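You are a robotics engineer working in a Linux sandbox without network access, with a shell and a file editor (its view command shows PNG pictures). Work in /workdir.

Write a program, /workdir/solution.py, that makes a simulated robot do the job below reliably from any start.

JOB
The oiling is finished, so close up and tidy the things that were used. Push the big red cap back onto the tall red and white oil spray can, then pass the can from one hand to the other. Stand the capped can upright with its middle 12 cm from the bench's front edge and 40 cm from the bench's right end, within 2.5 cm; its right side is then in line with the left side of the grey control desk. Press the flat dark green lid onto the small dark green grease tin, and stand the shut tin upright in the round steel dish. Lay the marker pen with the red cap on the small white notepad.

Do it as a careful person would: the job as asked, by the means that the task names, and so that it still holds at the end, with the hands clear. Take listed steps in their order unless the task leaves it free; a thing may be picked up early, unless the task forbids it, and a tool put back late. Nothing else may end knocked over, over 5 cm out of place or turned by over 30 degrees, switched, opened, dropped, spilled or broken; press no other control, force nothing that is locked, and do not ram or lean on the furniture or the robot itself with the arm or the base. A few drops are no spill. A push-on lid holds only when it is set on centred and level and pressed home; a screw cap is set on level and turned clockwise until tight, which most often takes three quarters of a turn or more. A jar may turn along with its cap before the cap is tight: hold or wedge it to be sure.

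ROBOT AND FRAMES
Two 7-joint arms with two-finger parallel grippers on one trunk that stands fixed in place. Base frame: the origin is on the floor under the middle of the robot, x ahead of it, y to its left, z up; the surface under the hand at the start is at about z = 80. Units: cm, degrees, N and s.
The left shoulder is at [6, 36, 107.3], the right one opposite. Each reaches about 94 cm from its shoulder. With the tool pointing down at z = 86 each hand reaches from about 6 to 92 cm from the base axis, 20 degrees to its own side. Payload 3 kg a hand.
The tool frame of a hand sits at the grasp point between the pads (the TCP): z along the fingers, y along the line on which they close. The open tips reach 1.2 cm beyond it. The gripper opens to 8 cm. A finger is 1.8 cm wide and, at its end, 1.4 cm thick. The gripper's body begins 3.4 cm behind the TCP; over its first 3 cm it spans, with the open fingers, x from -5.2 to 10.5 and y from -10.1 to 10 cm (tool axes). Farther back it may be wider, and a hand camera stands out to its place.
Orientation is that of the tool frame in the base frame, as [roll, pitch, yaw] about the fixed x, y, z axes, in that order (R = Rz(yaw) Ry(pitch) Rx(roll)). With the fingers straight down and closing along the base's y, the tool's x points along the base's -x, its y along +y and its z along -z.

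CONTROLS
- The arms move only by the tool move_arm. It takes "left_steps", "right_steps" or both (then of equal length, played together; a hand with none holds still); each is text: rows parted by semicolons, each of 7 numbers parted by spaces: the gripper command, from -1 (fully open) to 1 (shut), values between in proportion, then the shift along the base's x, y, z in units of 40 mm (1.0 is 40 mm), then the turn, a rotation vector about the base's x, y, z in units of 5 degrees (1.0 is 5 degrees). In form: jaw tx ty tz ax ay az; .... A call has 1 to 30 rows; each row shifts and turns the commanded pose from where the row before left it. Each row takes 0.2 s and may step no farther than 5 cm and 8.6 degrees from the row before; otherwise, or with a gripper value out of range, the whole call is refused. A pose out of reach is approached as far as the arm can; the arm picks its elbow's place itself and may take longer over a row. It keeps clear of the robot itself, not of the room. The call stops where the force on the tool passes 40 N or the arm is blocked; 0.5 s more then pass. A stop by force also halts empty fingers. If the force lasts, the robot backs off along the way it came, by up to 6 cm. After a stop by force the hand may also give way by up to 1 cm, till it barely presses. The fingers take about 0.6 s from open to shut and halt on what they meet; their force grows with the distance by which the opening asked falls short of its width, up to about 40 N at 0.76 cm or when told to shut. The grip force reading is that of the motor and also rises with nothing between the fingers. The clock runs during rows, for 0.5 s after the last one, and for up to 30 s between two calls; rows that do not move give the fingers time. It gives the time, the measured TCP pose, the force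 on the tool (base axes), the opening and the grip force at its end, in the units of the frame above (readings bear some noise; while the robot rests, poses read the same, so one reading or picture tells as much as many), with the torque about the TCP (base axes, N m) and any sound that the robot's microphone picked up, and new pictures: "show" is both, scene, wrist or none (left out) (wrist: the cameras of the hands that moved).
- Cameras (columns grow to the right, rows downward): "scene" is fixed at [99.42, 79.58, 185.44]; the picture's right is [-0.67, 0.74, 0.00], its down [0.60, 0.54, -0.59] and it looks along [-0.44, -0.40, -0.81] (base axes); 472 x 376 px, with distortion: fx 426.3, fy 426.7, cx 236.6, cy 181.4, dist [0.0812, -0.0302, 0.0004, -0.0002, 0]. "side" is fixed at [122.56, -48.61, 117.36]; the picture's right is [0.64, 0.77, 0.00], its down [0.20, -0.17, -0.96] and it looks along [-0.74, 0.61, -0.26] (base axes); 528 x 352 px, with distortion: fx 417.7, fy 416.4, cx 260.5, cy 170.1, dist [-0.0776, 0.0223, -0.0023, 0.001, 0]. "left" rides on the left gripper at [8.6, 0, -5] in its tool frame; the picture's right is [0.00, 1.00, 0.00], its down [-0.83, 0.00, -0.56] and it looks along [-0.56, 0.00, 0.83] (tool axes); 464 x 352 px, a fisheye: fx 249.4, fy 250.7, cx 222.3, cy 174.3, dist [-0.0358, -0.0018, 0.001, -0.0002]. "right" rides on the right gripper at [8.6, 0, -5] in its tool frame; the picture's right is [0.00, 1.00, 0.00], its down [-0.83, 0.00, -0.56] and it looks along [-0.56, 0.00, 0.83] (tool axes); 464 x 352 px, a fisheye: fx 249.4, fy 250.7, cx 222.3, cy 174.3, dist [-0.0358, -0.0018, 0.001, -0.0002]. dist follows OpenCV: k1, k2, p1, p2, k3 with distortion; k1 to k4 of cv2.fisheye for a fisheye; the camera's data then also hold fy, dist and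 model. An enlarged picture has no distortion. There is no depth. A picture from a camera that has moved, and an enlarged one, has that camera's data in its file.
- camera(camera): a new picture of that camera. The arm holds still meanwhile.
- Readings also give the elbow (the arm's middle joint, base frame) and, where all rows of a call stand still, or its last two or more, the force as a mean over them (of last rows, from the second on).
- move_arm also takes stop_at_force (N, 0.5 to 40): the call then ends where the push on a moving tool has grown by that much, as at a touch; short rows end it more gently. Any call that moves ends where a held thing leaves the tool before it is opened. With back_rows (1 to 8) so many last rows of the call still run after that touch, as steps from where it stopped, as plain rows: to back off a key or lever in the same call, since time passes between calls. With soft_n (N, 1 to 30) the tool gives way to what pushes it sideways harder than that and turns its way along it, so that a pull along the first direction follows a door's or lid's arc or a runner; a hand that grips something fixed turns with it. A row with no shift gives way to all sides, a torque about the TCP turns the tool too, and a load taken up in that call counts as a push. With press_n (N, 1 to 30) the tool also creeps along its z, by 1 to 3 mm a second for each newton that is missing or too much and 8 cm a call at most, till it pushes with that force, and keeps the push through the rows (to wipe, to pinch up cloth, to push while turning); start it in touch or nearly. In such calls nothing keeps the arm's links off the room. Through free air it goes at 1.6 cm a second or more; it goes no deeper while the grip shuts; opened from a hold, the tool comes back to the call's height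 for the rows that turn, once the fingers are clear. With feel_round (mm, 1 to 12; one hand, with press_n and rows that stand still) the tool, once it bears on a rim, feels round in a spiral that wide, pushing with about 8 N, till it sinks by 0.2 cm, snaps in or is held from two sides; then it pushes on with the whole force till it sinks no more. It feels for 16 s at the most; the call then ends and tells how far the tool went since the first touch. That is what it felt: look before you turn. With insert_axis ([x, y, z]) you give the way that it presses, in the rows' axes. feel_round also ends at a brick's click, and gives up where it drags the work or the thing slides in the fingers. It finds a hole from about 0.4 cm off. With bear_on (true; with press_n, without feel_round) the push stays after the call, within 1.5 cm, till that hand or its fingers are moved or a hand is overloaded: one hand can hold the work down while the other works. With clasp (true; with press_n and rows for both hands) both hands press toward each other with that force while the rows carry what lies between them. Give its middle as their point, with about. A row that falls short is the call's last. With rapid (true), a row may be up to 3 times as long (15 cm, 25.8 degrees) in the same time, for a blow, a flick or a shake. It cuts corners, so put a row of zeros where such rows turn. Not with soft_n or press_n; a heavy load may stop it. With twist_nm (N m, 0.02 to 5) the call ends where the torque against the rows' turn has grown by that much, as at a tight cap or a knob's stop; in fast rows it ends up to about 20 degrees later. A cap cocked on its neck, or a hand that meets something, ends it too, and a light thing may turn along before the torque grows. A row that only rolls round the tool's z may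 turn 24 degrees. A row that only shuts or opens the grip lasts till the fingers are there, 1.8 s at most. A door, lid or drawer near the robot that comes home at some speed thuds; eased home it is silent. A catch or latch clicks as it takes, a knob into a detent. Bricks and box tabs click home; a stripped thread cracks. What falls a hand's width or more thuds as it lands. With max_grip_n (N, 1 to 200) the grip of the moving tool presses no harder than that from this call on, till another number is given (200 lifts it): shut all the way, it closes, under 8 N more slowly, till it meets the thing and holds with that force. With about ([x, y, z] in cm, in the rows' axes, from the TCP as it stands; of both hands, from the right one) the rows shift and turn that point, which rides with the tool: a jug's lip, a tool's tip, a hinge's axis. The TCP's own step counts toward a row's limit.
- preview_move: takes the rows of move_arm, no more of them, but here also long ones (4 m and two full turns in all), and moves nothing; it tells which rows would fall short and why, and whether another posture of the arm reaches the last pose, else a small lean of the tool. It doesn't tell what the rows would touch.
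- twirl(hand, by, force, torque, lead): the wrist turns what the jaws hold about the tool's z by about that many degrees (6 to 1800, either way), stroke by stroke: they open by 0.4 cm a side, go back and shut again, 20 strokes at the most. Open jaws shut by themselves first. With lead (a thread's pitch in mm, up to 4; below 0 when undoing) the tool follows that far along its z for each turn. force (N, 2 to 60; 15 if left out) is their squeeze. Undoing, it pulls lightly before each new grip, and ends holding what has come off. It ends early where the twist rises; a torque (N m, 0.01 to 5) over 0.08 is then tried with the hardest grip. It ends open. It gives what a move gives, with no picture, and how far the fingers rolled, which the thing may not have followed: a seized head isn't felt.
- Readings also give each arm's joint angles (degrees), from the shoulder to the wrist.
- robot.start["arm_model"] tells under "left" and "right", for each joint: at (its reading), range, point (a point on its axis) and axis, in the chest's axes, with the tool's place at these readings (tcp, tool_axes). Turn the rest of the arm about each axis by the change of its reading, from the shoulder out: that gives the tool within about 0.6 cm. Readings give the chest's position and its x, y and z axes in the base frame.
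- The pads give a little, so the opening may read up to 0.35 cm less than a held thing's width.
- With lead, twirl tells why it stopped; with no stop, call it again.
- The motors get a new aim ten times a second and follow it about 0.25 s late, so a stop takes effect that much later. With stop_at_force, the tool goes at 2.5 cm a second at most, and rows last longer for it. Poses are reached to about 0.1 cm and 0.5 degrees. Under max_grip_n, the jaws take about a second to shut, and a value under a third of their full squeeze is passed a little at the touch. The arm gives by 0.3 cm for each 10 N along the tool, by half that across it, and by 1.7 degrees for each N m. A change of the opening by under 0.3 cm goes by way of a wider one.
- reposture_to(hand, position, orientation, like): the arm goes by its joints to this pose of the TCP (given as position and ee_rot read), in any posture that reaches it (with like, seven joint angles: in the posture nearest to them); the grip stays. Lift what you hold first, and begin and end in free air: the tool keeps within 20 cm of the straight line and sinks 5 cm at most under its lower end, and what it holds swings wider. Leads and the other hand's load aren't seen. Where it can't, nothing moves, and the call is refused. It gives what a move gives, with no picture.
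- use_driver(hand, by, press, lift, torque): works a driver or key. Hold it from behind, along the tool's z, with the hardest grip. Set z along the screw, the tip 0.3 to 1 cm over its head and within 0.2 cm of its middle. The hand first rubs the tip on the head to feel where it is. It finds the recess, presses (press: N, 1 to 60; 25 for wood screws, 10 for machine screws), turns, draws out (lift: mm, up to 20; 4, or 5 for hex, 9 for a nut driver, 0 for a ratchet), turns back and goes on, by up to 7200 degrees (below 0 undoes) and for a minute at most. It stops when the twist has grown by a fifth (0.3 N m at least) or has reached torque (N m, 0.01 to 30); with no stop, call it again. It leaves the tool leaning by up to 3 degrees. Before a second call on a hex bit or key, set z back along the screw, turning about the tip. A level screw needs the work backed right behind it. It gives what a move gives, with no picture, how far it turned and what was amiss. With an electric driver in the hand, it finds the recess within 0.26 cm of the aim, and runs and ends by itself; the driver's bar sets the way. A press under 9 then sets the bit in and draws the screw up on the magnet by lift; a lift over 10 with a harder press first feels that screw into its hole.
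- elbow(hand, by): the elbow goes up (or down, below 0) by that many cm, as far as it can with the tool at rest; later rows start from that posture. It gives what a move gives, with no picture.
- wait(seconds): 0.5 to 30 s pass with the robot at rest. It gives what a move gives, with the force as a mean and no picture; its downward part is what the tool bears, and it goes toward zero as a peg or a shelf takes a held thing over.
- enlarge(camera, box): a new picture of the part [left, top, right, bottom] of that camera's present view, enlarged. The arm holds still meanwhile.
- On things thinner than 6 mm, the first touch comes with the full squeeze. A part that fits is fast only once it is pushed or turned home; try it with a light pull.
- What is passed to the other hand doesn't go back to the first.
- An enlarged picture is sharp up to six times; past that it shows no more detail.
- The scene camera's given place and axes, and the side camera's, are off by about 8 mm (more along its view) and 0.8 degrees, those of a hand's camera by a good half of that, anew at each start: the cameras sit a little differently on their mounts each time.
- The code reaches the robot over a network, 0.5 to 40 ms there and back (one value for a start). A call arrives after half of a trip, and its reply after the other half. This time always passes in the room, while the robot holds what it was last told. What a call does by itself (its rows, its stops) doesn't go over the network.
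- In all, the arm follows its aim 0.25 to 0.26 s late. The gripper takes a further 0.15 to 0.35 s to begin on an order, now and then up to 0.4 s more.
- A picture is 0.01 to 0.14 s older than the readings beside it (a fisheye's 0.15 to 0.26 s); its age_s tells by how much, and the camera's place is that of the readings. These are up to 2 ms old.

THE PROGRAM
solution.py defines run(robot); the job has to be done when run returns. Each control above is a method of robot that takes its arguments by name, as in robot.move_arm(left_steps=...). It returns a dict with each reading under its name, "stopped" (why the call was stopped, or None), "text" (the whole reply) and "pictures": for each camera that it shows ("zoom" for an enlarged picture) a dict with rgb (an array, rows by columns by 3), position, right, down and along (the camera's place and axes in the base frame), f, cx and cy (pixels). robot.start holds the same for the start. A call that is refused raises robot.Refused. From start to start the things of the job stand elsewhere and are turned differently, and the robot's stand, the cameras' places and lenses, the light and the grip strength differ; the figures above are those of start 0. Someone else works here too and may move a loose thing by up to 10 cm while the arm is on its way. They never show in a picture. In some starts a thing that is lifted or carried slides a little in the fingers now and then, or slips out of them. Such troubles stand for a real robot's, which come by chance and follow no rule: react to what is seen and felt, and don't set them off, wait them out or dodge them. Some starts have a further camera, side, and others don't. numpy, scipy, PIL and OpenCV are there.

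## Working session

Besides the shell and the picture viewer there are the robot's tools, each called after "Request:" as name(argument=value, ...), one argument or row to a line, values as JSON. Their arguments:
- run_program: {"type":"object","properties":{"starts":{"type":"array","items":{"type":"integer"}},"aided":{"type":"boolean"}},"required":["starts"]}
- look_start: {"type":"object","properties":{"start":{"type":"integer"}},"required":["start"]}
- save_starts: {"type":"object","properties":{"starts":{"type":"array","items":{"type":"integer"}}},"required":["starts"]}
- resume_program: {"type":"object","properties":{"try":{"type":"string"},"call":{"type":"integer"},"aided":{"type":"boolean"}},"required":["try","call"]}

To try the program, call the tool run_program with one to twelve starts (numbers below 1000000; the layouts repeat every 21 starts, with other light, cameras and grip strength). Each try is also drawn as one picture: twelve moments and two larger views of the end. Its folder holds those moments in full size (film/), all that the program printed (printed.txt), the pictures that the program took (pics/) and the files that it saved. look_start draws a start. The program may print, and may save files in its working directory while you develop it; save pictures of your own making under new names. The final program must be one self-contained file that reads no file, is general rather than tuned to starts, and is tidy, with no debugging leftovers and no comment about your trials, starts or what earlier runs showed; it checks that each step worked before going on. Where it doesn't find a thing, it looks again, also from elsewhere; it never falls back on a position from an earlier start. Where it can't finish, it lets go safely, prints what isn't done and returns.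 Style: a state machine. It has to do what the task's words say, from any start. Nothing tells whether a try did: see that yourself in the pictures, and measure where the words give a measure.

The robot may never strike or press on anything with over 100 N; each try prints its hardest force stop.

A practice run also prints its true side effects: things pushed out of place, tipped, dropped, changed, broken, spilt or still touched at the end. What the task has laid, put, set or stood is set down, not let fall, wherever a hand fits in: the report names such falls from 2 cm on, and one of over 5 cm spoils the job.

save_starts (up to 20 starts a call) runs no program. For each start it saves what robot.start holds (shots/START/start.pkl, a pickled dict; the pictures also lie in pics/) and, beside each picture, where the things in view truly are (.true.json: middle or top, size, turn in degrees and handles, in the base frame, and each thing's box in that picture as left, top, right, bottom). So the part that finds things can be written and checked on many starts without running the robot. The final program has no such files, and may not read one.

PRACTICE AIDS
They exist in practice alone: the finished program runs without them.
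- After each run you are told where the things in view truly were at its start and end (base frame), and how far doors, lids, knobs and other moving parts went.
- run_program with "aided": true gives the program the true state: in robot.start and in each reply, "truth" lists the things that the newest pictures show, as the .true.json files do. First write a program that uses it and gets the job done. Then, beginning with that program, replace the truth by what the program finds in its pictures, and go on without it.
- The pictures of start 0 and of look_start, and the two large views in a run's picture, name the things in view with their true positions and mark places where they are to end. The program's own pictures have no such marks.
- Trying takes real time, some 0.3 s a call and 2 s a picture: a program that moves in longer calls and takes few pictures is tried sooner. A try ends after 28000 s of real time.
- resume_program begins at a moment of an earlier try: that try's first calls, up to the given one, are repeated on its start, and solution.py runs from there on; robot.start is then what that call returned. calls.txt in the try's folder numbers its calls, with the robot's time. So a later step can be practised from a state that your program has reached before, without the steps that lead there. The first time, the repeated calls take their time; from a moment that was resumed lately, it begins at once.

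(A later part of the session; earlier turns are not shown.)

```bash
cd /workdir && cat src/c_arm.py src/d_plan.py
```

```text
# ----------------------------------------------------------------- the arms

def box_points(xs, ys, zs, step=2.2):
    """Points on the faces of a box, as balls [x, y, z, radius] of no size."""
    ticks = [np.linspace(a, b, math.ceil((b - a) / step) + 1) for a, b in (xs, ys, zs)]
    grid = np.stack(np.meshgrid(*ticks), -1).reshape(-1, 3)
    on_face = ((grid == grid.min(0)) | (grid == grid.max(0))).any(1)
    return np.pad(grid[on_face], ((0, 0), (0, 1)))


HAND_BALLS = np.vstack([
    box_points((-3.2, 3.2), (-10.1, 10.1), (-9.0, -3.4), 2.9),
    box_points((-5.2, -4.2), (-4.0, 4.0), (-9.0, -3.6), 2.9),
    box_points((5.0, 10.5), (-2.5, 2.5), (-8.0, -3.6), 2.9),
    [[0, 0, -back, 5.0] for back in (12, 16, 20, 23)],
    [[-4.6, side, -13, 2.6] for side in (-4.6, 4.6)],
])


def finger_balls(opening):
    return np.array([[0, side * (opening / 2 + out), z, radius] for side in (-1, 1)
                     for out, z, radius in ((0.7, 0.5, 0.8), (1.0, -1.0, 1.0), (1.5, -2.6, 1.2))])


class Linkage:
    """The kinematics of an arm, for many postures at once."""

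    def __init__(self, start, side):
        model, chest = start["arm_model"][side], np.array(start["chest position"])
        frame = np.array(start["chest axes"])
        self.angles = np.radians(model["at"])
        self.limits = np.radians(model["range"])
        self.points = np.array(model["point"]) @ frame + chest
        self.axes = unit(np.array(model["axis"]) @ frame)
        self.tcp = np.array(model["tcp"]) @ frame + chest
        self.tool = (np.array(model["tool_axes"]) @ frame).T

    def forward(self, joints):
        turn, shift = np.tile(np.eye(3), (len(joints), 1, 1)), np.zeros((len(joints), 3))
        points, axes = [], []
        for point, axis, angle in zip(self.points, self.axes, (joints - self.angles).T):
            points.append(turn @ point + shift)
            axes.append(turn @ axis)
            turn = turn @ Rotation.from_rotvec(angle[:, None] * axis).as_matrix()
            shift = points[-1] - turn @ point
        return turn @ self.tcp + shift, turn @ self.tool, np.stack(points, 1), np.stack(axes, 1)

    def follow(self, joints, poses, rounds):
        """Joint angles that come nearer to the poses, and by how many cm they still miss."""
        wanted = tool_axes(poses)
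        for left in range(rounds, -1, -1):
            tcp, tool, points, axes = self.forward(joints)
            twist = Rotation.from_matrix(wanted @ tool.transpose(0, 2, 1)).as_rotvec()
            error = np.hstack([(poses[:, :3] - tcp) / 30, twist])
            if not left:
                return joints, 30 * np.linalg.norm(error, axis=1)
            effect = np.concatenate([np.cross(axes, tcp[:, None] - points) / 30, axes], 2)
            damped = effect.transpose(0, 2, 1) @ effect + 1e-3 * np.eye(6)
            step = (effect @ np.linalg.solve(damped, error[..., None]))[..., 0]
            step /= np.maximum(1, np.abs(step).max(1, keepdims=True) / 0.6)
            joints = np.clip(joints + step, *self.limits.T)

    def slack(self, joints):
        """Degrees left to the nearest joint stop, or to a stretched elbow."""
        to_stop = np.minimum(joints - self.limits[:, 0], self.limits[:, 1] - joints).min(1)
        return np.minimum(np.degrees(to_stop), np.degrees(joints[:, 3]) - 36)

    def forearm_balls(self, joints):
        _, _, points, axes = self.forward(joints)
        elbow, wrist, hinge = points[:, 3], points[:, 5], axes[:, 5]
        back = unit(elbow - wrist)
        centres = [wrist, wrist + 7 * hinge, wrist - 2.5 * hinge, wrist + 7 * hinge + 8 * back,
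                   wrist + 4 * hinge + 16 * back, wrist + 24 * back]
        return np.stack(centres, 1), np.array([5.8, 5.8, 5.3, 4.5, 5.0, 6.0])


class Arm:
    """One arm: where it is, what it would clear, and how it moves."""

    def __init__(self, robot, side):
        self.robot, self.side = robot, side
        self.outward = 1.0 if side == "left" else -1.0
        self.linkage = Linkage(robot.start, side)
        self.yaws = -self.outward * np.arange(-90.0, 226.0, 15.0)
        self.home = np.array([42.0, self.outward * 46, BENCH + 30, 0.0, 0.0])
        self.camera_shift = np.zeros(3)
        self.opening = 8.0
        self.load = None
        self.pose = np.zeros(5)
        self.read(robot.start)
        self.aim = self.position, self.axes

    def read(self, reply):
        self.position = np.array(reply[self.side + "_position"], float)
        self.axes = Rotation.from_euler("xyz", reply[self.side + "_ee_rot"], degrees=True).as_matrix()
        self.joints = np.radians(reply[self.side + "_joint angles"])
        self.width = reply[self.side + "_gripper_width"]
        self.force = np.array(reply.get(self.side + "_mean force", reply[self.side + "_wrist_force"]))
        self.torque = np.array(reply[self.side + "_wrist_torque"])
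        yaw = math.degrees(math.atan2(-self.axes[0, 1], self.axes[1, 1]))
        pitch = math.degrees(math.atan2(self.axes[2, 0], -self.axes[2, 2]))
        self.pose = np.r_[self.position, self.pose[3] + wrapped(yaw - self.pose[3]), pitch]
        return reply

    def survey(self, poses, solids, opening=8.0, load=None):
        """For poses of any shape: the room round the arm, and its joints' slack."""
        flat = poses.reshape(-1, 5)
        joints = np.tile(self.joints, (len(flat), 1))
        for part in (0.2, 0.4, 0.6, 0.8):
            joints, _ = self.linkage.follow(joints, self.pose + part * (flat - self.pose), 1)
        joints, miss = self.linkage.follow(joints, flat, 5)
        slack = np.where(miss < 0.3, self.linkage.slack(joints), -20 - miss)

        balls = np.vstack([HAND_BALLS, finger_balls(opening)])
        centres = flat[:, None, :3] + balls[:, :3] @ tool_axes(flat).transpose(0, 2, 1)
        forearm, forearm_radii = self.linkage.forearm_balls(joints)
        centres, radii = np.hstack([forearm, centres]), np.r_[forearm_radii, balls[:, 3]]
        body = len(forearm_radii) + len(HAND_BALLS)
        room = (centres[:, :body, 2] - radii[:body]).min(1) - BENCH
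        if load is not None:
            centres = np.hstack([centres, flat[:, None, :3] + load])
            radii = np.r_[radii, np.zeros(len(load))]
        for solid in solids:
            room = np.minimum(room, (solid.distance(centres) - radii).min(1))
        return room.reshape(poses.shape[:-1]), slack.reshape(poses.shape[:-1])

    def play(self, steps, **options):
        """Plays rows [shift in cm, turn in degrees] from the last aim; returns the last reply."""
        jaw = 1 - self.opening / 4
        rows = [" ".join(f"{v:.5f}" for v in (jaw, *step[:3] / 4, *step[3:] / 5)) for step in steps]
        for first in range(0, len(rows), 30):
            text = "; ".join(rows[first:first + 30])
            reply = self.read(self.robot.move_arm(**{self.side + "_steps": text}, **options))
            if reply["stopped"]:
                break
        position, axes = self.aim
        for step in steps:
            position, axes = position + step[:3], Rotation.from_rotvec(step[3:], degrees=True).as_matrix() @ axes
        self.aim = (self.position, self.axes) if reply["stopped"] or "press_n" in options else (position, axes)
        if self.load and self.width < self.load.width - 1.0:
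            lost, self.load = self.load, None
            raise Setback(f"the {lost.name} slipped out of the {self.side} hand")
        return reply

    def rest(self, rows, **options):
        return self.play(np.zeros((rows, 6)), **options)

    def steps(self, poses, pace):
        """Rows that lead straight from pose to pose, with a halt at each corner."""
        steps, before, axes = [], np.r_[self.aim[0], self.pose[3:]], self.aim[1]
        for pose in poses:
            change = pose - before
            count = math.ceil(max(np.linalg.norm(change[:3]) / pace, np.linalg.norm(change[3:]) / 7.0, 1))
            for after in tool_axes(np.linspace(before, pose, count + 1)[1:]):
                steps.append(np.r_[change[:3] / count, Rotation.from_matrix(after @ axes.T).as_rotvec(degrees=True)])
                axes = after
            steps.append(np.zeros(6))
            before = pose
        return np.array(steps[:-1])

    def error(self, pose):
        turn = Rotation.from_matrix(tool_axes(pose) @ self.axes.T).as_rotvec(degrees=True)
        return np.r_[pose[:3] - self.position, turn]

    def move(self, *poses, pace=4.0):
        """Goes through the poses in free air."""
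        for _ in range(3):
            steps = self.steps(poses, min(pace, 2.5) if self.load else pace)
            self.pose = np.r_[self.pose[:3], poses[-1][3], self.pose[4]]
            stopped = self.play(steps)["stopped"]
            if stopped:
                raise Setback(f"the {self.side} arm was stopped: {stopped}")
            error, poses = self.error(poses[-1]), poses[-1:]
            if np.linalg.norm(error[:3]) < 0.4 and np.linalg.norm(error[3:]) < 1.5:
                return
            self.aim = self.position, self.axes
        if np.linalg.norm(error[:3]) > 3:
            raise Setback(f"the {self.side} arm fell short of its aim")

    def settle(self, pose, within):
        """Takes out the little by which the arm stays off its aim."""
        for _ in range(4):
            error = self.error(pose)
            if np.linalg.norm(error[:3]) < within and np.linalg.norm(error[3:]) < 0.7:
                break
            self.play([0.7 * error])

    def feel(self, shift, force, pace=0.5):
        """Shifts slowly; tells whether it met something on the way."""
        count = math.ceil(np.linalg.norm(shift) / pace)
        return bool(self.play(np.tile(np.r_[shift / count, 0, 0, 0], (count, 1)), stop_at_force=force)["stopped"])

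    def creep(self, pose, pace, force):
        """Sinks to the pose in short steps, steering onto the plumb line through it, till it meets that force."""
        self.rest(2)
        idle = self.force[2]
        for _ in range(math.ceil((self.position[2] - pose[2]) / pace) + 3):
            error = self.error(pose)
            if self.force[2] > idle + force or error[2] > -0.1:
                break
            self.play([np.r_[0.8 * error[:2], -pace, 0, 0, 0]])

    def set_opening(self, opening):
        self.opening = opening
        self.rest(1)


# ----------------------------------------------------------------- planning

GOOD_RATING = 0.6
LEAST_RATING = -0.8
SIDE_GRIP = 7.8                 # how far over its foot the can is taken from the side
LOOK_DISTANCE = 42.0
PITCHES = np.array([0.0, 8, -8, 16, -16, 26, -26])


@dataclass
class Load:
    """What a hand holds: the thing as it was picked up, and the hand's pose then."""
    name: str
    thing: Thing
    pose: np.ndarray
    width: float

    @property
    def offset(self):
        """How far the thing's middle lies ahead of the TCP; across, the fingers centre it."""
        return (self.thing.xy - self.pose[:2]) @ heading(self.pose[3])[:2]

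    def carried(self, pose):
        """The thing, with the hand at that pose."""
        change = pose - self.pose
        return self.thing.at(pose[:3] + self.offset * heading(pose[3]),
                             yaw=self.thing.yaw + change[3], floor=self.thing.floor + change[2])

    def pose_for(self, target, yaw):
        """The pose of that yaw which puts the thing's middle and foot at the target's."""
        xy = target.xy - self.offset * heading(yaw)[:2]
        return np.array([*xy, self.pose[2] + target.floor - self.thing.floor, yaw, self.pose[4]])

    def underside(self):
        """Points round its foot, from the TCP, however the hand is turned."""
        reach = np.linalg.norm(self.thing.footprint()[:, :2] - self.pose[:2], axis=1).max()
        ring = [part * reach * heading(yaw) for yaw in range(0, 360, 30) for part in (0.5, 1)]
        return np.array(ring) + (self.thing.floor - self.pose[2]) * UP


@dataclass
class Transfer:
    rating: float
    arm: Arm
    pick: np.ndarray
    opening: float


def opening_for(thing, spare=2.2):
    return min(8.0, 2 * thing.size.radius + spare)


def rate(room, slack):
    """About the room in cm, less for joints near their stops; more than 1 cm counts for little."""
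    rating = np.minimum(room, 1) + 0.25 * np.clip(room - 1, 0, 2) - 0.05 * np.clip(14 - slack, 0, None)
    return np.where(slack > 3, rating, -99.0)


def rate_grips(arm, poses, solids, opening):
    """Rates poses by the room there and on the way down."""
    room, slack = arm.survey(np.stack([poses, raised(poses, 5.0)]), solids, opening)
    return rate(room.min(0), slack.min(0)) - 0.001 * np.abs(poses[..., 3] + 25 * arm.outward)


def grips(thing, yaws, pitches, along=0.0):
    """Poses [pitch, yaw] that hold the thing, that far along it, with the fingertips just off its floor."""
    x, y = thing.xy + along * heading(thing.yaw)[:2]
    tips = 1.2 * np.cos(np.radians(pitches)) + 0.9 * np.abs(np.sin(np.radians(pitches)))
    heights = thing.floor + np.maximum(thing.size.grip, tips + 0.15)
    return np.array([[[x, y, z, yaw, pitch] for yaw in yaws] for z, pitch in zip(heights, pitches)])


def place_yaws(arm, target):
    """Yaws of the hand that put a thing down as target, and what each loses by laying it askew."""
    if not target.lying:
        return arm.yaws, 0.0
    yaws = wrapped(target.yaw, 180) + np.arange(-270.0, 271.0, 15.0)
    return yaws, 0.008 * np.abs(wrapped(yaws - target.yaw, 180))


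def plan_transfer(arms, thing, target, solids, place_solids=None, steepest=16):
    """The best hand and grip to take a thing and put it down as target, tilted as before."""
    pitches = PITCHES[np.abs(PITCHES) <= steepest]
    ways = [(2.2, 0.0), (1.0, 0.0)] + [(1.0, along) for along in (-3.5, 3.5) if thing.lying]
    put_down, best = {}, None
    for arm in arms:
        yaws, askew = place_yaws(arm, target)
        put_down[arm] = (rate_grips(arm, grips(target, yaws, pitches), place_solids or solids,
                                    opening_for(thing, 1.2)) - askew).max(1)
    for spare, along in ways:
        for arm in arms:
            yaws = wrapped(thing.yaw, 180) + np.array([-180.0, 0.0, 180.0]) if thing.lying else arm.yaws
            picks = grips(thing, yaws, pitches, along)
            pick_up = rate_grips(arm, picks, solids, opening_for(thing, spare))
            both = np.array([pick_up.max(1), put_down[arm]])
            rating = (0.8 * both.min(0) + 0.2 * both.max(0) - 0.025 * np.abs(pitches)
                      - 0.25 * (2.2 - spare) - 0.05 * abs(along))
            k = int(rating.argmax())
            if best is None or rating[k] > best.rating:
                best = Transfer(rating[k], arm, picks[k, pick_up[k].argmax()], opening_for(thing, spare))
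        if best.rating > GOOD_RATING:
            break
    return best


def plan_place(arm, target, solids):
    """The best pose in which the arm puts down what it holds as target."""
    yaws, askew = place_yaws(arm, target)
    poses = np.array([arm.load.pose_for(target, yaw) for yaw in yaws])
    rating = rate_grips(arm, poses, solids, opening_for(target, 1.2)) - askew - 0.001 * np.abs(yaws - arm.pose[3])
    if rating.max() < LEAST_RATING:
        raise Setback(f"the {arm.side} hand does not get to the place for the {arm.load.name}")
    return poses[rating.argmax()]


def plan_side_grip(arm, xy, solids):
    """The rating and pose of the best grip from the side on a can that stands at xy."""
    yaws = np.arange(-130.0, -49.0, 10.0)
    poses = np.array([[[*(xy + back * heading(yaw)[:2]), BENCH + SIDE_GRIP, yaw, 90.0] for yaw in yaws]
                      for back in (0.5, 7.0)])
    room, slack = arm.survey(poses, solids)
    rating = rate(room.min(0), slack.min(0)) - 0.004 * np.abs(yaws + 90)
    return rating.max(), poses[0, rating.argmax()]


def plan_look(arm, point, solids):
    """A pose whose camera looks down at the point, as steeply as it can; None if there is none."""
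    poses = np.array([[0, 0, 0, yaw, pitch] for yaw in range(-60, 61, 15) for pitch in (26, 18, 10, 0, -10)], float)
    poses[:, :3] = point - tool_axes(poses) @ (CAMERA_PLACE + LOOK_DISTANCE * CAMERA_LOOK)
    room, slack = arm.survey(poses, solids)
    rating = np.where((room > 3) & (slack > 6), poses[:, 4] - 0.2 * np.abs(poses[:, 3]), -np.inf)
    return poses[rating.argmax()] if np.isfinite(rating.max()) else None


def plan_route(arm, goal, solids, bench):
    """Up, across and down to the goal, clear of everything; a load goes low and stays over the bench."""
    start, way = arm.pose, goal - arm.pose
    near = np.linalg.norm(way[:2]) < 3 and np.abs(way[3:]).max() < 10
    lowest = max(start[2], goal[2], 0 if arm.load or near else BENCH + 21)
    heights = lowest + np.arange(0.0, 27.0, 2.0)
    bends = np.array([0.0, 5, -5, 10, -10, 16, -16] if arm.load and not near else [0.0])
    middles = start + way / 2 + bends[:, None] * np.r_[np.cross(UP, unit(way[:3] * [1, 1, 0])), 0, 0]
    legs = np.concatenate([np.linspace(start, middles, 12), np.linspace(middles, goal, 12)]).transpose(1, 0, 2)
    legs = np.repeat(legs[:, None], len(heights), 1)
    legs[..., 2] = heights[:, None]
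    room, slack = arm.survey(legs, solids, max(arm.opening, arm.width), arm.load and arm.load.underside())
    wanted = np.minimum(2.5, np.linspace(room[0, 0, 0], room[0, 0, -1], 24).clip(0.5) + np.hanning(24) * 6)
    merit = np.minimum((room - wanted).min(2), 0) - 0.01 * heights
    strays = (bench.to_bench(middles)[0] < 5)[:, None] | (slack.min(2) < 3)
    merit[1:] -= (0.003 * np.abs(bends)[:, None] + 10 * strays)[1:]
    bend, height = np.unravel_index(merit.argmax(), merit.shape)
    return [*legs[bend, height, [0, 11, -1] if bend else [0, -1]], goal]
```

```bash
cd /workdir && cat src/e_view.py src/f_find.py
```

```text
# ----------------------------------------------------------------- pictures

WIDE_BOX = [75, 25, 375, 325]
FINGER_BOX = [90, 200, 355, 351]
CLOSE_BOX = [120, 130, 330, 340]


def ramp(value, low, high):
    return np.clip((value - low) / (high - low), 0, 1)


def climb(score, start, steps, rounds=5):
    """Searches round the start on ever finer grids; returns the best point and its score."""
    best = np.array(start, float)
    grid = np.stack(np.meshgrid(*[np.arange(-2, 3)] * len(best)), -1).reshape(-1, len(best)) * steps
    for _ in range(rounds):
        scores = score(best + grid)
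        best, grid = best + grid[scores.argmax()], grid / 2
    return best, float(scores.max())


def sample(image, pixels, border=cv2.BORDER_REPLICATE):
    """The image's values at pixels of any shape."""
    flat = pixels.reshape(-1, 2).astype(np.float32)
    rows = np.pad(flat, ((0, -len(flat) % 1024), (0, 0))).reshape(-1, 1024, 2)
    values = cv2.remap(image, rows, None, cv2.INTER_LINEAR, borderMode=border).reshape(-1, *image.shape[2:])
    return values[:len(flat)].reshape(pixels.shape[:-1] + image.shape[2:])


def blurred(image, sigma):
    return cv2.GaussianBlur(image, (0, 0), sigma)


def slopes(image):
    return cv2.Sobel(image, -1, 1, 0) / 8, cv2.Sobel(image, -1, 0, 1) / 8


class View:
    """An enlarged picture of a hand's camera."""

    def __init__(self, picture, arm):
        self.arm, self.tcp, self.tool, self.width = arm, arm.position, arm.axes, arm.width
        self.given_place = np.array(picture["position"], float)
        self.axes = np.column_stack([picture["right"], picture["down"], picture["along"]])
        self.f, self.centre = picture["f"], np.array([picture["cx"], picture["cy"]])
        self.rgb = picture["rgb"].astype(np.float32)
        self.shade = np.log(self.rgb + 30)
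        self.open = np.ones(self.rgb.shape[:2], np.float32)
        self.colours, self.edges = {}, {}

    @property
    def eye(self):
        return self.given_place + self.tool @ self.arm.camera_shift

    def project(self, points):
        seen = (points - self.eye) @ self.axes
        return seen[..., :2] / np.maximum(seen[..., 2:], 0.1) * self.f + self.centre

    def trace(self, points, tangents):
        """Pixels of points on lines, the lines' normals there, and the tangents' lengths in pixels."""
        pixels = self.project(points)
        along = (self.project(points + 0.01 * tangents) - pixels) * 100
        return pixels, unit(along[..., ::-1] * [1, -1]), np.linalg.norm(along, axis=-1)

    def hide(self, points):
        """Leaves the part of the picture that the points span out of all searches."""
        hull = cv2.convexHull(np.clip(self.project(points), -2000, 2000).astype(np.int32))
        cv2.fillConvexPoly(self.open, hull, 0.0)

    def hide_fingers(self):
        for side in (-1, 1):
            corners = [[x, side * (self.width / 2 + y), z] for x in (-1.0, 1.0)
                       for y, z in ((-0.1, 1.45), (1.6, 1.45), (-0.1, -3.4), (4.5, -3.4))]
            self.hide(self.tcp + corners @ self.tool.T)

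    def shows(self, pixels):
        return sample(self.open, pixels, cv2.BORDER_CONSTANT)

    def step(self, points, tangents, image):
        """How much the image rises across the lines, to their left as the picture shows them."""
        pixels, normals, _ = self.trace(points, tangents)
        return sample(image, pixels + normals) - sample(image, pixels - normals), pixels

    def edge(self, pixels, normals, sigma):
        """Squared contrast across the normals and along them, at that blur."""
        if sigma not in self.edges:
            dx, dy = slopes(blurred(self.shade, 0.9))
            self.edges[sigma] = blurred(np.dstack([(dx * dx).mean(2), (dx * dy).mean(2), (dy * dy).mean(2)]), sigma)
        xx, xy, yy = np.moveaxis(sample(self.edges[sigma], pixels), -1, 0)
        nx, ny = normals[..., 0], normals[..., 1]
        across = np.maximum(xx * nx * nx + 2 * xy * nx * ny + yy * ny * ny, 0)
        return across, xx + yy - across

    def read_colours(self, bench, things):
        """Maps how red, green and so on each pixel is, with the bare bench top as the grey."""
        xy = bench.to_base(*np.mgrid[1:WORK_DEPTH - 2, 1:WORK_LENGTH]).reshape(-1, 2)
        points = np.column_stack([xy, np.full(len(xy), BENCH)])
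        for thing in things:
            points = points[replace(thing.solid(), wall=0.0).distance(points) > 1.5]
        pixels = self.project(points)
        pixels = pixels[self.shows(pixels) > 0.99]
        grey = np.percentile(sample(self.rgb, pixels) if len(pixels) > 15 else self.rgb.reshape(-1, 3), 55, axis=0)
        r, g, b = np.moveaxis(blurred(self.rgb, 1.0) / grey, -1, 0)
        light = (r + g + b) / 3
        red, green, yellow = ((r - g) / (light + 0.1), (g - (r + b) / 2) / (light + 0.1),
                              (np.minimum(r, g) - b) / (light + 0.1))
        grey = ramp(np.abs(red), 0.25, 0.12) * ramp(np.abs(yellow), 0.14, 0.08)
        greenish = ramp(green, 0.45, 0.3) * ramp(red, 0.1, 0.03)
        reddish = ramp(red, 0.12, 0.35) * ramp(yellow, 0.3, 0.15)
        self.colours = {
            "red": reddish,
            "red band": cv2.dilate(reddish, np.ones((5, 5))),
            "green": greenish * ramp(green, 0.02, 0.055) * ramp(light, 0.95, 0.8),
            "dark": greenish * ramp(green, -0.02, 0.03) * ramp(light, 0.7, 0.5),
            "cream": ramp(yellow, 0.05, 0.12) * ramp(yellow, 0.6, 0.45) * ramp(light, 0.5, 0.7),
            "white": grey * (0.6 * ramp(light, 0.55, 0.8) + 0.4 * ramp(light, 0.98, 1.12)),
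            "pale": grey * ramp(light, 0.35, 0.55),
        }


def find_camera_shift(view):
    """By how much the camera sits off its given place, from where it sees the dark finger pads."""
    gap = view.width / 2
    corners = np.array([[0.88, gap, 1.34], [0.88, gap + 0.9, 1.34], [0.88, gap + 0.9, -0.58],
                        [0.88, gap + 0.82, -0.58], [-0.88, gap + 0.82, -0.58], [-0.88, gap, -0.58], [-0.88, gap, 0.2]])
    lines = [(np.linspace(corners[k], corners[k + 1], 10)[2:-2], corners[k + 1] - corners[k]) for k in (0, 1, 3, 4, 5)]
    points = np.vstack([line * [1, side, 1] for line, _ in lines for side in (1, -1)])
    tangents = np.repeat([way * [side, 1, side] for _, way in lines for side in (1, -1)], 6, axis=0)
    points = view.eye + (points - CAMERA_PLACE) @ view.tool.T
    grey = view.shade.mean(2)

    def score(shifts, image):
        rise, _ = view.step(points - (shifts @ view.tool.T)[:, None], tangents @ view.tool.T, image)
        return rise.mean(1)

    coarse, fine = blurred(grey, 4.0), blurred(grey, 1.2)
    ticks = np.arange(-1.6, 1.61, 0.1)
    shifts = np.stack(np.meshgrid(ticks, ticks, ticks), -1).reshape(-1, 3)
    return climb(lambda shifts: score(shifts, fine), shifts[score(shifts, coarse).argmax()], 0.05)


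# ----------------------------------------------------- finding the things

@dataclass(frozen=True)
class Looks:
    """How a round thing looks; places are measured along its axis, from its foot."""
    rings: tuple                # place, radius, the way that end faces (0: seen from all sides)
    sides: tuple = ()           # from, to, radius
    side_colours: tuple = ()    # place, colour
    face_colours: tuple = ()    # place, radius, the way it faces, colour


CAN_SIDE = ((0.7, "red band"), (7.0, "pale"), (11.0, "pale"))
LOOKS = {
    "can": Looks(((0.0, 3.1, -1), (12.88, 3.17, 1), (14.45, 1.22, 1)), ((0.3, 13.0, 3.17),), CAN_SIDE,
                 ((13.8, 2.5, 1, "pale"),)),
    "capped can": Looks(((0.0, 3.1, -1), (17.4, 3.1, 1)), ((0.3, 17.0, 3.2),),
                        CAN_SIDE + ((14.0, "red"), (16.5, "red")), ((17.6, 2.6, 1, "red"),)),
    "cap": Looks(((0.0, 3.18, -1), (4.45, 3.1, 1)), ((0.2, 4.0, 3.16),), ((0.8, "red"), (3.5, "red")),
                 ((4.55, 1.0, 1, "red"), (4.55, 2.7, 1, "red"))),
    "tin": Looks(((0.0, 2.24, -1), (5.0, 2.19, 1)), ((0.2, 5.0, 2.19),), ((0.8, "dark"), (4.2, "dark")),
                 ((5.0, 0.6, 1, "cream"), (4.8, 1.3, 1, "cream"))),
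    "shut tin": Looks(((0.0, 2.24, -1), (5.25, 2.29, 1)), ((0.2, 4.3, 2.19),), ((0.8, "dark"), (4.0, "dark")),
                      ((5.25, 1.9, 1, "green"),)),
    "lid": Looks(((0.0, 2.32, -1), (0.85, 2.31, 1)), (), (), ((0.9, 1.9, 1, "green"),)),
    "pen": Looks(((0.0, 0.8, -1), (13.5, 0.8, 1)), ((0.0, 8.5, 0.8), (8.7, 13.3, 0.9)),
                 ((0.4, "red"), (2.0, "white"), (7.0, "white"), (9.5, "red"), (11.0, "red"), (12.5, "red"))),
    "dish": Looks(((3.6, 7.4, 0), (2.1, 6.05, 0))),
}


def round_frame(thing, spots, eye):
    """Foot, axis, and two ways across the axis (toward the eye and aside), for spots [x, y, yaw]."""
    foot = np.column_stack([spots[:, :2], np.full(len(spots), thing.floor)])
    axis = np.tile(UP, (len(spots), 1))
    if thing.lying:
        turn = np.radians(spots[:, 2])
        axis = np.column_stack([np.cos(turn), np.sin(turn), 0 * turn])
        foot = foot + thing.size.radius * UP - thing.size.length / 2 * axis
    height = ((eye - foot) * axis).sum(1, keepdims=True)
    toward = eye - foot - height * axis
    reach = np.linalg.norm(toward, axis=1, keepdims=True) + 1e-9
    return (foot[:, None], axis[:, None], (toward / reach)[:, None], np.cross(axis, toward / reach)[:, None],
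            height, reach)


def pad_points(thing, spots, u, v):
    turn = np.radians(spots[:, 2:3])
    c, s = np.cos(turn), np.sin(turn)
    u, v = u * thing.size.length / 2, v * thing.size.radius
    return np.dstack([spots[:, :1] + c * u - s * v, spots[:, 1:2] + s * u + c * v,
                      0 * c * u + thing.floor + PAD_THICKNESS])


def outline(thing, spots, eye):
    """Points on the edges that the eye would see of the thing at each spot, with tangents and weights."""
    if thing.kind == "pad":
        long, short = np.linspace(-0.9, 0.9, 12), np.linspace(-0.85, 0.85, 8)
        u, v = np.r_[long, long, np.repeat([-1, 1], 8)], np.r_[np.repeat([-1, 1], 12), short, short]
        points = pad_points(thing, spots, u, v)
        tangents = pad_points(thing, spots, u + (abs(v) == 1) / 6, v + (abs(u) == 1) / 4) - points
        return points, tangents, np.ones(points.shape[:2])
    foot, axis, toward, aside, height, reach = round_frame(thing, spots, eye)
    looks, parts = LOOKS[thing.kind], []
    turn = np.linspace(0, 2 * np.pi, 28, endpoint=False)[:, None]
    out, round_ = np.cos(turn) * toward + np.sin(turn) * aside, np.cos(turn) * aside - np.sin(turn) * toward
    for place, radius, facing in looks.rings:
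        face_seen, side_seen = facing * (height - place) > 0, np.cos(turn.T) * reach > radius
        weight = np.where(face_seen & side_seen, 0.3, face_seen | side_seen | (facing == 0))
        parts.append((foot + place * axis + radius * out, radius * turn[1] * round_, weight))
    for start, end, radius in looks.sides:
        cos = np.minimum(radius / reach, 1)[..., None]
        places = np.linspace(start, end, 15)[1::2, None]
        for way in (-1, 1):
            points = foot + places * axis + radius * (cos * toward + way * np.sqrt(1 - cos ** 2) * aside)
            parts.append((points, 0 * points + axis * (end - start) / 7, np.tile(reach > 1.2 * radius, 7)))
    return tuple(np.hstack(part) for part in zip(*parts))


def patches(thing, spots, eye):
    """Points on the thing at each spot, by colour, each weighted by how squarely the eye sees it."""
    if thing.kind == "pad":
        u, v = np.mgrid[-0.9:0.91:0.3, -0.85:0.86:0.425].reshape(2, -1)
        return [("white", pad_points(thing, spots, u, v), np.ones((len(spots), len(u))))]
    foot, axis, toward, aside, _, _ = round_frame(thing, spots, eye)
    looks, found = LOOKS[thing.kind], []

    def outward(turns):
        return np.cos(turns)[:, None] * toward + np.sin(turns)[:, None] * aside

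    for place, colour in looks.side_colours:
        normals = outward(np.radians([-40, -20, 0, 20, 40]))
        found.append((colour, foot + place * axis + 0.95 * thing.size.radius * normals, normals))
    for place, radius, facing, colour in looks.face_colours:
        found.append((colour, foot + place * axis + radius * outward(np.arange(8) * np.pi / 4), facing * axis))
    return [(colour, points, np.maximum((unit(eye - points) * normals).sum(-1), 0)) for colour, points, normals in found]


def colour_match(view, thing, spots):
    """For each spot, how well the worst and the average of the thing's colours agree with the picture."""
    sums, weights = {}, {}
    for colour, points, weight in patches(thing, spots, view.eye):
        pixels = view.project(points)
        weight = weight * view.shows(pixels)
        sums[colour] = sums.get(colour, 0) + (sample(view.colours[colour], pixels) * weight).sum(1)
        weights[colour] = weights.get(colour, 0) + weight.sum(1)
    if not sums:
        return np.ones(len(spots))
    shares = np.array([(sums[colour] + 0.3) / (weights[colour] + 0.5) for colour in sums])
    return np.sqrt(shares.min(0) * shares.mean(0))


def edge_match(view, thing, spots, sigma):
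    """For each spot: the share of the outline that lies on edges, their contrast, and the share in view."""
    points, tangents, weight = outline(thing, spots, view.eye)
    pixels, normals, length = view.trace(points, tangents)
    whole = (weight * length).sum(1) + 1e-6
    weight = weight * length * view.shows(pixels)
    seen = weight.sum(1) + 1e-6
    across, along = view.edge(pixels, normals, sigma)
    support = ((across - along) / (across + along + 1.2e-4) * weight).sum(1) / seen
    return support, (np.maximum(across - along, 0) ** 0.3 * weight).sum(1) / seen, seen / whole


def search_spots(view, thing, bench):
    """Spots all over the part of the work area that the view shows."""
    step = 0.8 if thing.lying else np.clip(7 * (view.eye[2] - thing.floor - thing.height) / view.f, 0.4, 0.8)
    xy = bench.to_base(*np.mgrid[-2:WORK_DEPTH + 1:step, 0:WORK_LENGTH:step]).reshape(-1, 2)
    pixels = view.project(np.column_stack([xy, np.full(len(xy), thing.floor + thing.height / 2)]))
    xy = xy[((pixels > -20) & (pixels < np.add(view.open.shape[::-1], 20))).all(1)]
    yaws = np.arange(0, 180 if thing.kind == "pad" else 360, 12.0) if thing.lying else [0.0]
    return np.column_stack([np.repeat(xy, len(yaws), 0), np.tile(yaws, len(xy))])


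def refine(view, thing):
    """Fits the outline to the picture, starting from where the thing is; returns it and a certainty."""
    free = 3 if thing.lying else 2
    spot = [thing.x, thing.y, thing.yaw][:free]
    for sigma, step, rounds in ((2.5, 0.3, 2), (0.8, 0.1, 3)):
        spot, _ = climb(lambda spots: edge_match(view, thing, spots, sigma)[1], spot,
                        np.array([step, step, 12 * step])[:free], rounds)
    support, _, seen = edge_match(view, thing, spot[None], 0.8)
    certainty = max(support[0], 0) * colour_match(view, thing, spot[None])[0] * ramp(seen[0], 0.1, 0.8)
    return thing.at(spot, yaw=float(spot[2]) if thing.lying else 0.0), float(certainty)


def is_gone(view, thing):
    """Whether the view shows the thing's place, but no such thing there."""
    _, _, seen = edge_match(view, thing, np.array([[thing.x, thing.y, thing.yaw]]), 0.8)
    return seen[0] > 0.7 and refine(view, thing)[1] < 0.2


def sightings(view, thing, bench):
    """The best few fits of such a thing in the view, each with its certainty."""
    spots = search_spots(view, thing, bench)
    if not len(spots):
        return []
    colour = colour_match(view, thing, spots)
    keep = np.argsort(-colour)[:1500 if thing.lying else 5000]
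    keep = keep[colour[keep] > 0.3]
    if not len(keep):
        return []
    spots = spots[keep]
    support, _, seen = edge_match(view, thing, spots, 2.5)
    score, found = colour[keep] * (support + 0.3) * ramp(seen, 0.2, 0.6), []
    least = max(0.6 * score.max(), 0.15)
    while len(found) < 3 and score.max() > least:
        spot = spots[score.argmax()]
        found.append(refine(view, thing.at(spot, yaw=spot[2])))
        score[np.linalg.norm(spots[:, :2] - spot[:2], axis=1) < 2] = 0
    return found


def on_floor(view, thing, floor):
    """The thing fitted anew, along the same line of sight but resting at another height."""
    drop = view.eye[2] - thing.height / 2
    xy = view.eye[:2] + (thing.xy - view.eye[:2]) * (drop - floor) / (drop - thing.floor)
    return refine(view, thing.at(xy, floor=floor))[0]


def find_lid_offset(view, lid, tin):
    """The shift that brings the held lid right over the tin, or None if the picture does not tell.

    The tin's brown inside shows as a crescent between its rim and the lid's lower edge.
    """
    brown = blurred(view.shade[..., 0] - view.shade[..., 1], 1.5)
    toward = math.degrees(math.atan2(view.eye[1] - lid.y, view.eye[0] - lid.x))
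    outward = np.array([heading(toward + turn) for turn in range(-60, 61, 3)])

    def fit(thing, height, radius, sign):
        def score(spots):
            centres = np.column_stack([spots, np.full(len(spots), height)])
            return sign * view.step(centres[:, None] + radius * outward, np.cross(UP, outward), brown)[0].mean(1)

        spots = thing.xy + np.mgrid[-0.6:0.61:0.04, -0.6:0.61:0.04].reshape(2, -1).T
        return climb(score, spots[score(spots).argmax()], 0.02, 3)

    edge, edge_contrast = fit(lid, lid.floor, 2.33, -1)
    rim, rim_contrast = fit(tin, tin.floor + tin.height, 2.2, 1)
    return rim - edge if edge_contrast > 0.018 and rim_contrast > 0.025 else None


def find_bench(view):
    """The bench's front right corner, as the two edges where its top ends against darker things."""
    run = np.arange(1.0, 27.0, 1.4)
    grey = blurred(view.shade.mean(2), 1.5)

    def score(corners):
        turn = np.radians(corners[:, 2:])
        inward = np.dstack([np.cos(turn), np.sin(turn), 0 * turn])
        leftward = np.cross(UP, inward)
        corner = np.pad(corners[:, None, :2], ((0, 0), (0, 0), (0, 1)), constant_values=BENCH)
        rises = [np.tanh(view.step(corner + run[:, None] * way, sign * way, grey)[0] / 0.1).mean(1)
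                 for way, sign in ((leftward, -1), (inward, 1))]
        return np.minimum(*rises) + 0.3 * np.maximum(*rises)

    corners = np.mgrid[34:66:0.5, -64:-24:0.5, -6:7:2.0].reshape(3, -1).T
    corner, quality = climb(score, corners[score(corners).argmax()], [0.2, 0.2, 0.6])
    return Bench(*corner) if quality > 0.7 else None
```

```bash
cd /workdir && cat src/g_place.py
```

```text
# ------------------------------------------------- looking and handling

NAMES = ("dish", "pad", "cap", "can", "tin", "pen", "lid")      # one that is found may cover those after it
NOWHERE = (math.inf, math.inf)
FIRST_LOOKS = ((14, 14), (14, 38), (18, 58), (18, 82))          # depth and length on the bench
FURTHER_LOOKS = ((10, 26), (22, 48), (10, 70), (16, 98))


class Workplace:
    """The two arms and what is known of the bench, with the ways to look at things and to handle them."""

    def __init__(self, robot):
        self.robot = robot
        self.left, self.right = self.arms = Arm(robot, "left"), Arm(robot, "right")
        self.bench = None
        self.loose = list(NAMES)
        self.things = {}
        self.missed_at = dict.fromkeys(NAMES, NOWHERE)

    def solids(self, *without):
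        held = [arm.load.name for arm in self.arms if arm.load]
        things = [thing.solid() for name, thing in self.things.items() if name not in (*without, *held)]
        return things + self.bench.equipment()

    def floor_under(self, thing):
        dish, pad = self.things.get("dish"), self.things.get("pad")
        if dish and thing.gap(dish.xy) < dish.size.radius - DISH_WALL:
            return BENCH + DISH_FLOOR
        if pad and pad.solid().distance(np.array([thing.x, thing.y, BENCH])) < 0:
            return BENCH + PAD_THICKNESS
        return BENCH

    # ---- looking

    def picture(self, arm, box):
        arm.rest(1)
        return View(self.robot.enlarge(camera=arm.side, box=box)["pictures"]["zoom"], arm)

    def look(self, arm):
        view = self.picture(arm, WIDE_BOX)
        view.hide_fingers()
        if arm.load:
            view.hide(arm.load.carried(arm.pose).hull(0.25))
        view.read_colours(self.bench, self.things.values())
        return view

    def measure_bench(self):
        """Finds the bench's corner, and where the hands' cameras really sit."""
        for x, y, z in ((59, -38, 114), (54, -46, 118), (62, -30, 122)):
            self.right.move(np.array([x, y, z, 0.0, 20.0]))
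            view = self.picture(self.right, WIDE_BOX)
            self.bench = find_bench(view)
            if self.bench:
                break
        else:
            raise Setback("the bench's corner is not to be seen")
        for arm, lengths in ((self.right, (20, 8, 32)), (self.left, (94, 104, 84))):
            best = 0.0
            for length in lengths:
                self.travel(arm, np.r_[self.bench.to_base(4, length), BENCH + 22, 0, 40])
                shift, contrast = find_camera_shift(self.picture(arm, FINGER_BOX))
                if contrast > best:
                    arm.camera_shift, best = shift, contrast
                if contrast > 0.25:
                    break
        self.bench = find_bench(view) or self.bench

    def look_round(self):
        """Finds all things anew, from above."""
        missing = self.loose
        for spots in (FIRST_LOOKS, FURTHER_LOOKS):
            views = []
            for depth, length in spots:
                point = np.r_[self.bench.to_base(depth, length), BENCH]
                arm = self.left if point[1] > 2 else self.right
                pose = plan_look(arm, point, self.solids())
                if pose is not None:
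                    arm.opening = 8.0
                    self.travel(arm, pose)
                    views.append(self.look(arm))
            missing = self.recognise(views, missing)
            if not missing:
                return
        raise Setback("not to be seen: " + ", ".join(missing))

    def look_again(self, arm, name):
        """Finds the thing anew from where the hand is; tells about how far it has moved.

        If it is not found, a look from above has to tell first whether it is still there.
        """
        before = self.things[name]
        if self.recognise([self.look(arm)], [name]) and before.gap(self.missed_at[name]) > 1.0:
            self.missed_at[name] = before.xy
            raise Setback(f"the {name} is not seen where it was")
        thing = self.things[name]
        return thing.gap(before.xy) + abs(math.radians(thing.turn_from(before))) * thing.size.length / 4

    def recognise(self, views, sought):
        """Takes from the views the places of the things sought, and of others that have plainly moved.

        Returns the names of those sought in vain.
        """
        missing = []
        for name in self.loose:
            if any(arm.load and arm.load.name == name for arm in self.arms):
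                continue
            if name in sought or any(is_gone(view, self.things[name]) for view in views if name in self.things):
                thing = self.find(views, name)
                if thing:
                    self.things[name] = thing
                elif name in sought:
                    missing.append(name)
            if name in self.things and name not in ("dish", "pad", *missing):
                for view in views:
                    view.hide(self.things[name].hull(0.1))
        return missing

    def find(self, views, name):
        """The thing as the view that shows it best has it, or None."""
        known = self.things.get(name)
        form = known or Thing(name, 0.0, 0.0, lying=name in ("pen", "pad"))
        fits = [(*fit, view) for view in views for fit in sightings(view, form, self.bench)]
        fits += [(*refine(view, known), view) for view in views if known]
        thing, certainty, view = max(fits, key=lambda fit: fit[1], default=(form, 0.0, None))
        if certainty < (0.2 if known and thing.gap(known.xy) < 1.2 else 0.33 if form.kind == "can" else 0.45):
            return None
        floor = BENCH if name in ("dish", "pad") else self.floor_under(thing)
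        return thing if floor == thing.floor else on_floor(view, thing, floor)

    # ---- handling

    def travel(self, arm, goal):
        other = self.left if arm is self.right else self.right
        if not other.load:
            self.park(other)
        arm.move(*plan_route(arm, goal, self.solids(), self.bench))

    def park(self, arm):
        if np.linalg.norm(arm.position - arm.home[:3]) > 3:
            arm.opening = 8.0
            arm.move(*plan_route(arm, arm.home, self.solids(), self.bench))

    def pick(self, name, plan):
        """Goes down to the thing, looking at it on the way, and grips it; returns the arm that holds it."""
        for _ in range(5):
            transfer, planned = plan(), self.things[name]
            if transfer.rating < LEAST_RATING:
                raise Setback(f"no hand gets at the {name}")
            arm, over = transfer.arm, max(planned.height - planned.size.grip, 0.0) + 2.2
            hold = Load(name, planned, transfer.pick, 0.0)

            def grip():
                thing = self.things[name]
                return hold.pose_for(thing, hold.pose[3] + thing.turn_from(planned))

            arm.opening = transfer.opening
            self.travel(arm, raised(grip(), over + 3.5))
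            if self.look_again(arm, name) < 1.2:
                arm.move(raised(grip(), over))
                if self.look_again(arm, name) < 0.5:
                    break
        else:
            raise Setback(f"the {name} does not keep still")
        pose = grip()
        arm.settle(raised(pose, over), 0.15)
        if arm.feel(-over * UP, 5.0, pace=0.35) and arm.position[2] > pose[2] + 0.5:
            raise Setback(f"the hand met something on its way to the {name}")
        arm.settle(pose, 0.15)
        self.close(arm, name, self.things[name])
        return arm

    def close(self, arm, name, thing):
        arm.set_opening(0.0)
        if abs(arm.width - 2 * thing.size.radius) > 0.5:
            raise Setback(f"the fingers missed the {name}")
        arm.load = Load(name, thing, arm.pose, arm.width)

    def let_go(self, arm, opening):
        arm.load = None
        arm.set_opening(opening)

    def lower(self, arm, floor):
        """Lowers what the arm holds till it rests, at about that height, and lets go of it."""
        load = arm.load
        if not arm.feel((floor - 1.0 - load.carried(arm.pose).floor) * UP, 3.0, pace=0.25):
            raise Setback(f"the {load.name} met nothing to rest on")
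        thing = load.carried(arm.pose)
        if thing.floor > floor + 1.5:
            raise Setback(f"the {load.name} met something on its way down")
        self.let_go(arm, opening_for(thing, 1.2 if thing.size.radius < 3 else 2.2))
        self.things[load.name] = replace(thing, floor=floor)

    def set_down(self, arm, place, floor):
        name = arm.load.name
        arm.move(raised(place, 1.5))
        self.lower(arm, floor)
        arm.move(raised(arm.pose, self.things[name].height - self.things[name].size.grip + 5.0), pace=2.0)

    def put(self, arm, target):
        """Carries what the arm holds to a free place and sets it down there."""
        place = plan_place(arm, target, self.solids())
        self.travel(arm, raised(place, 1.5))
        self.set_down(arm, place, target.floor)
```

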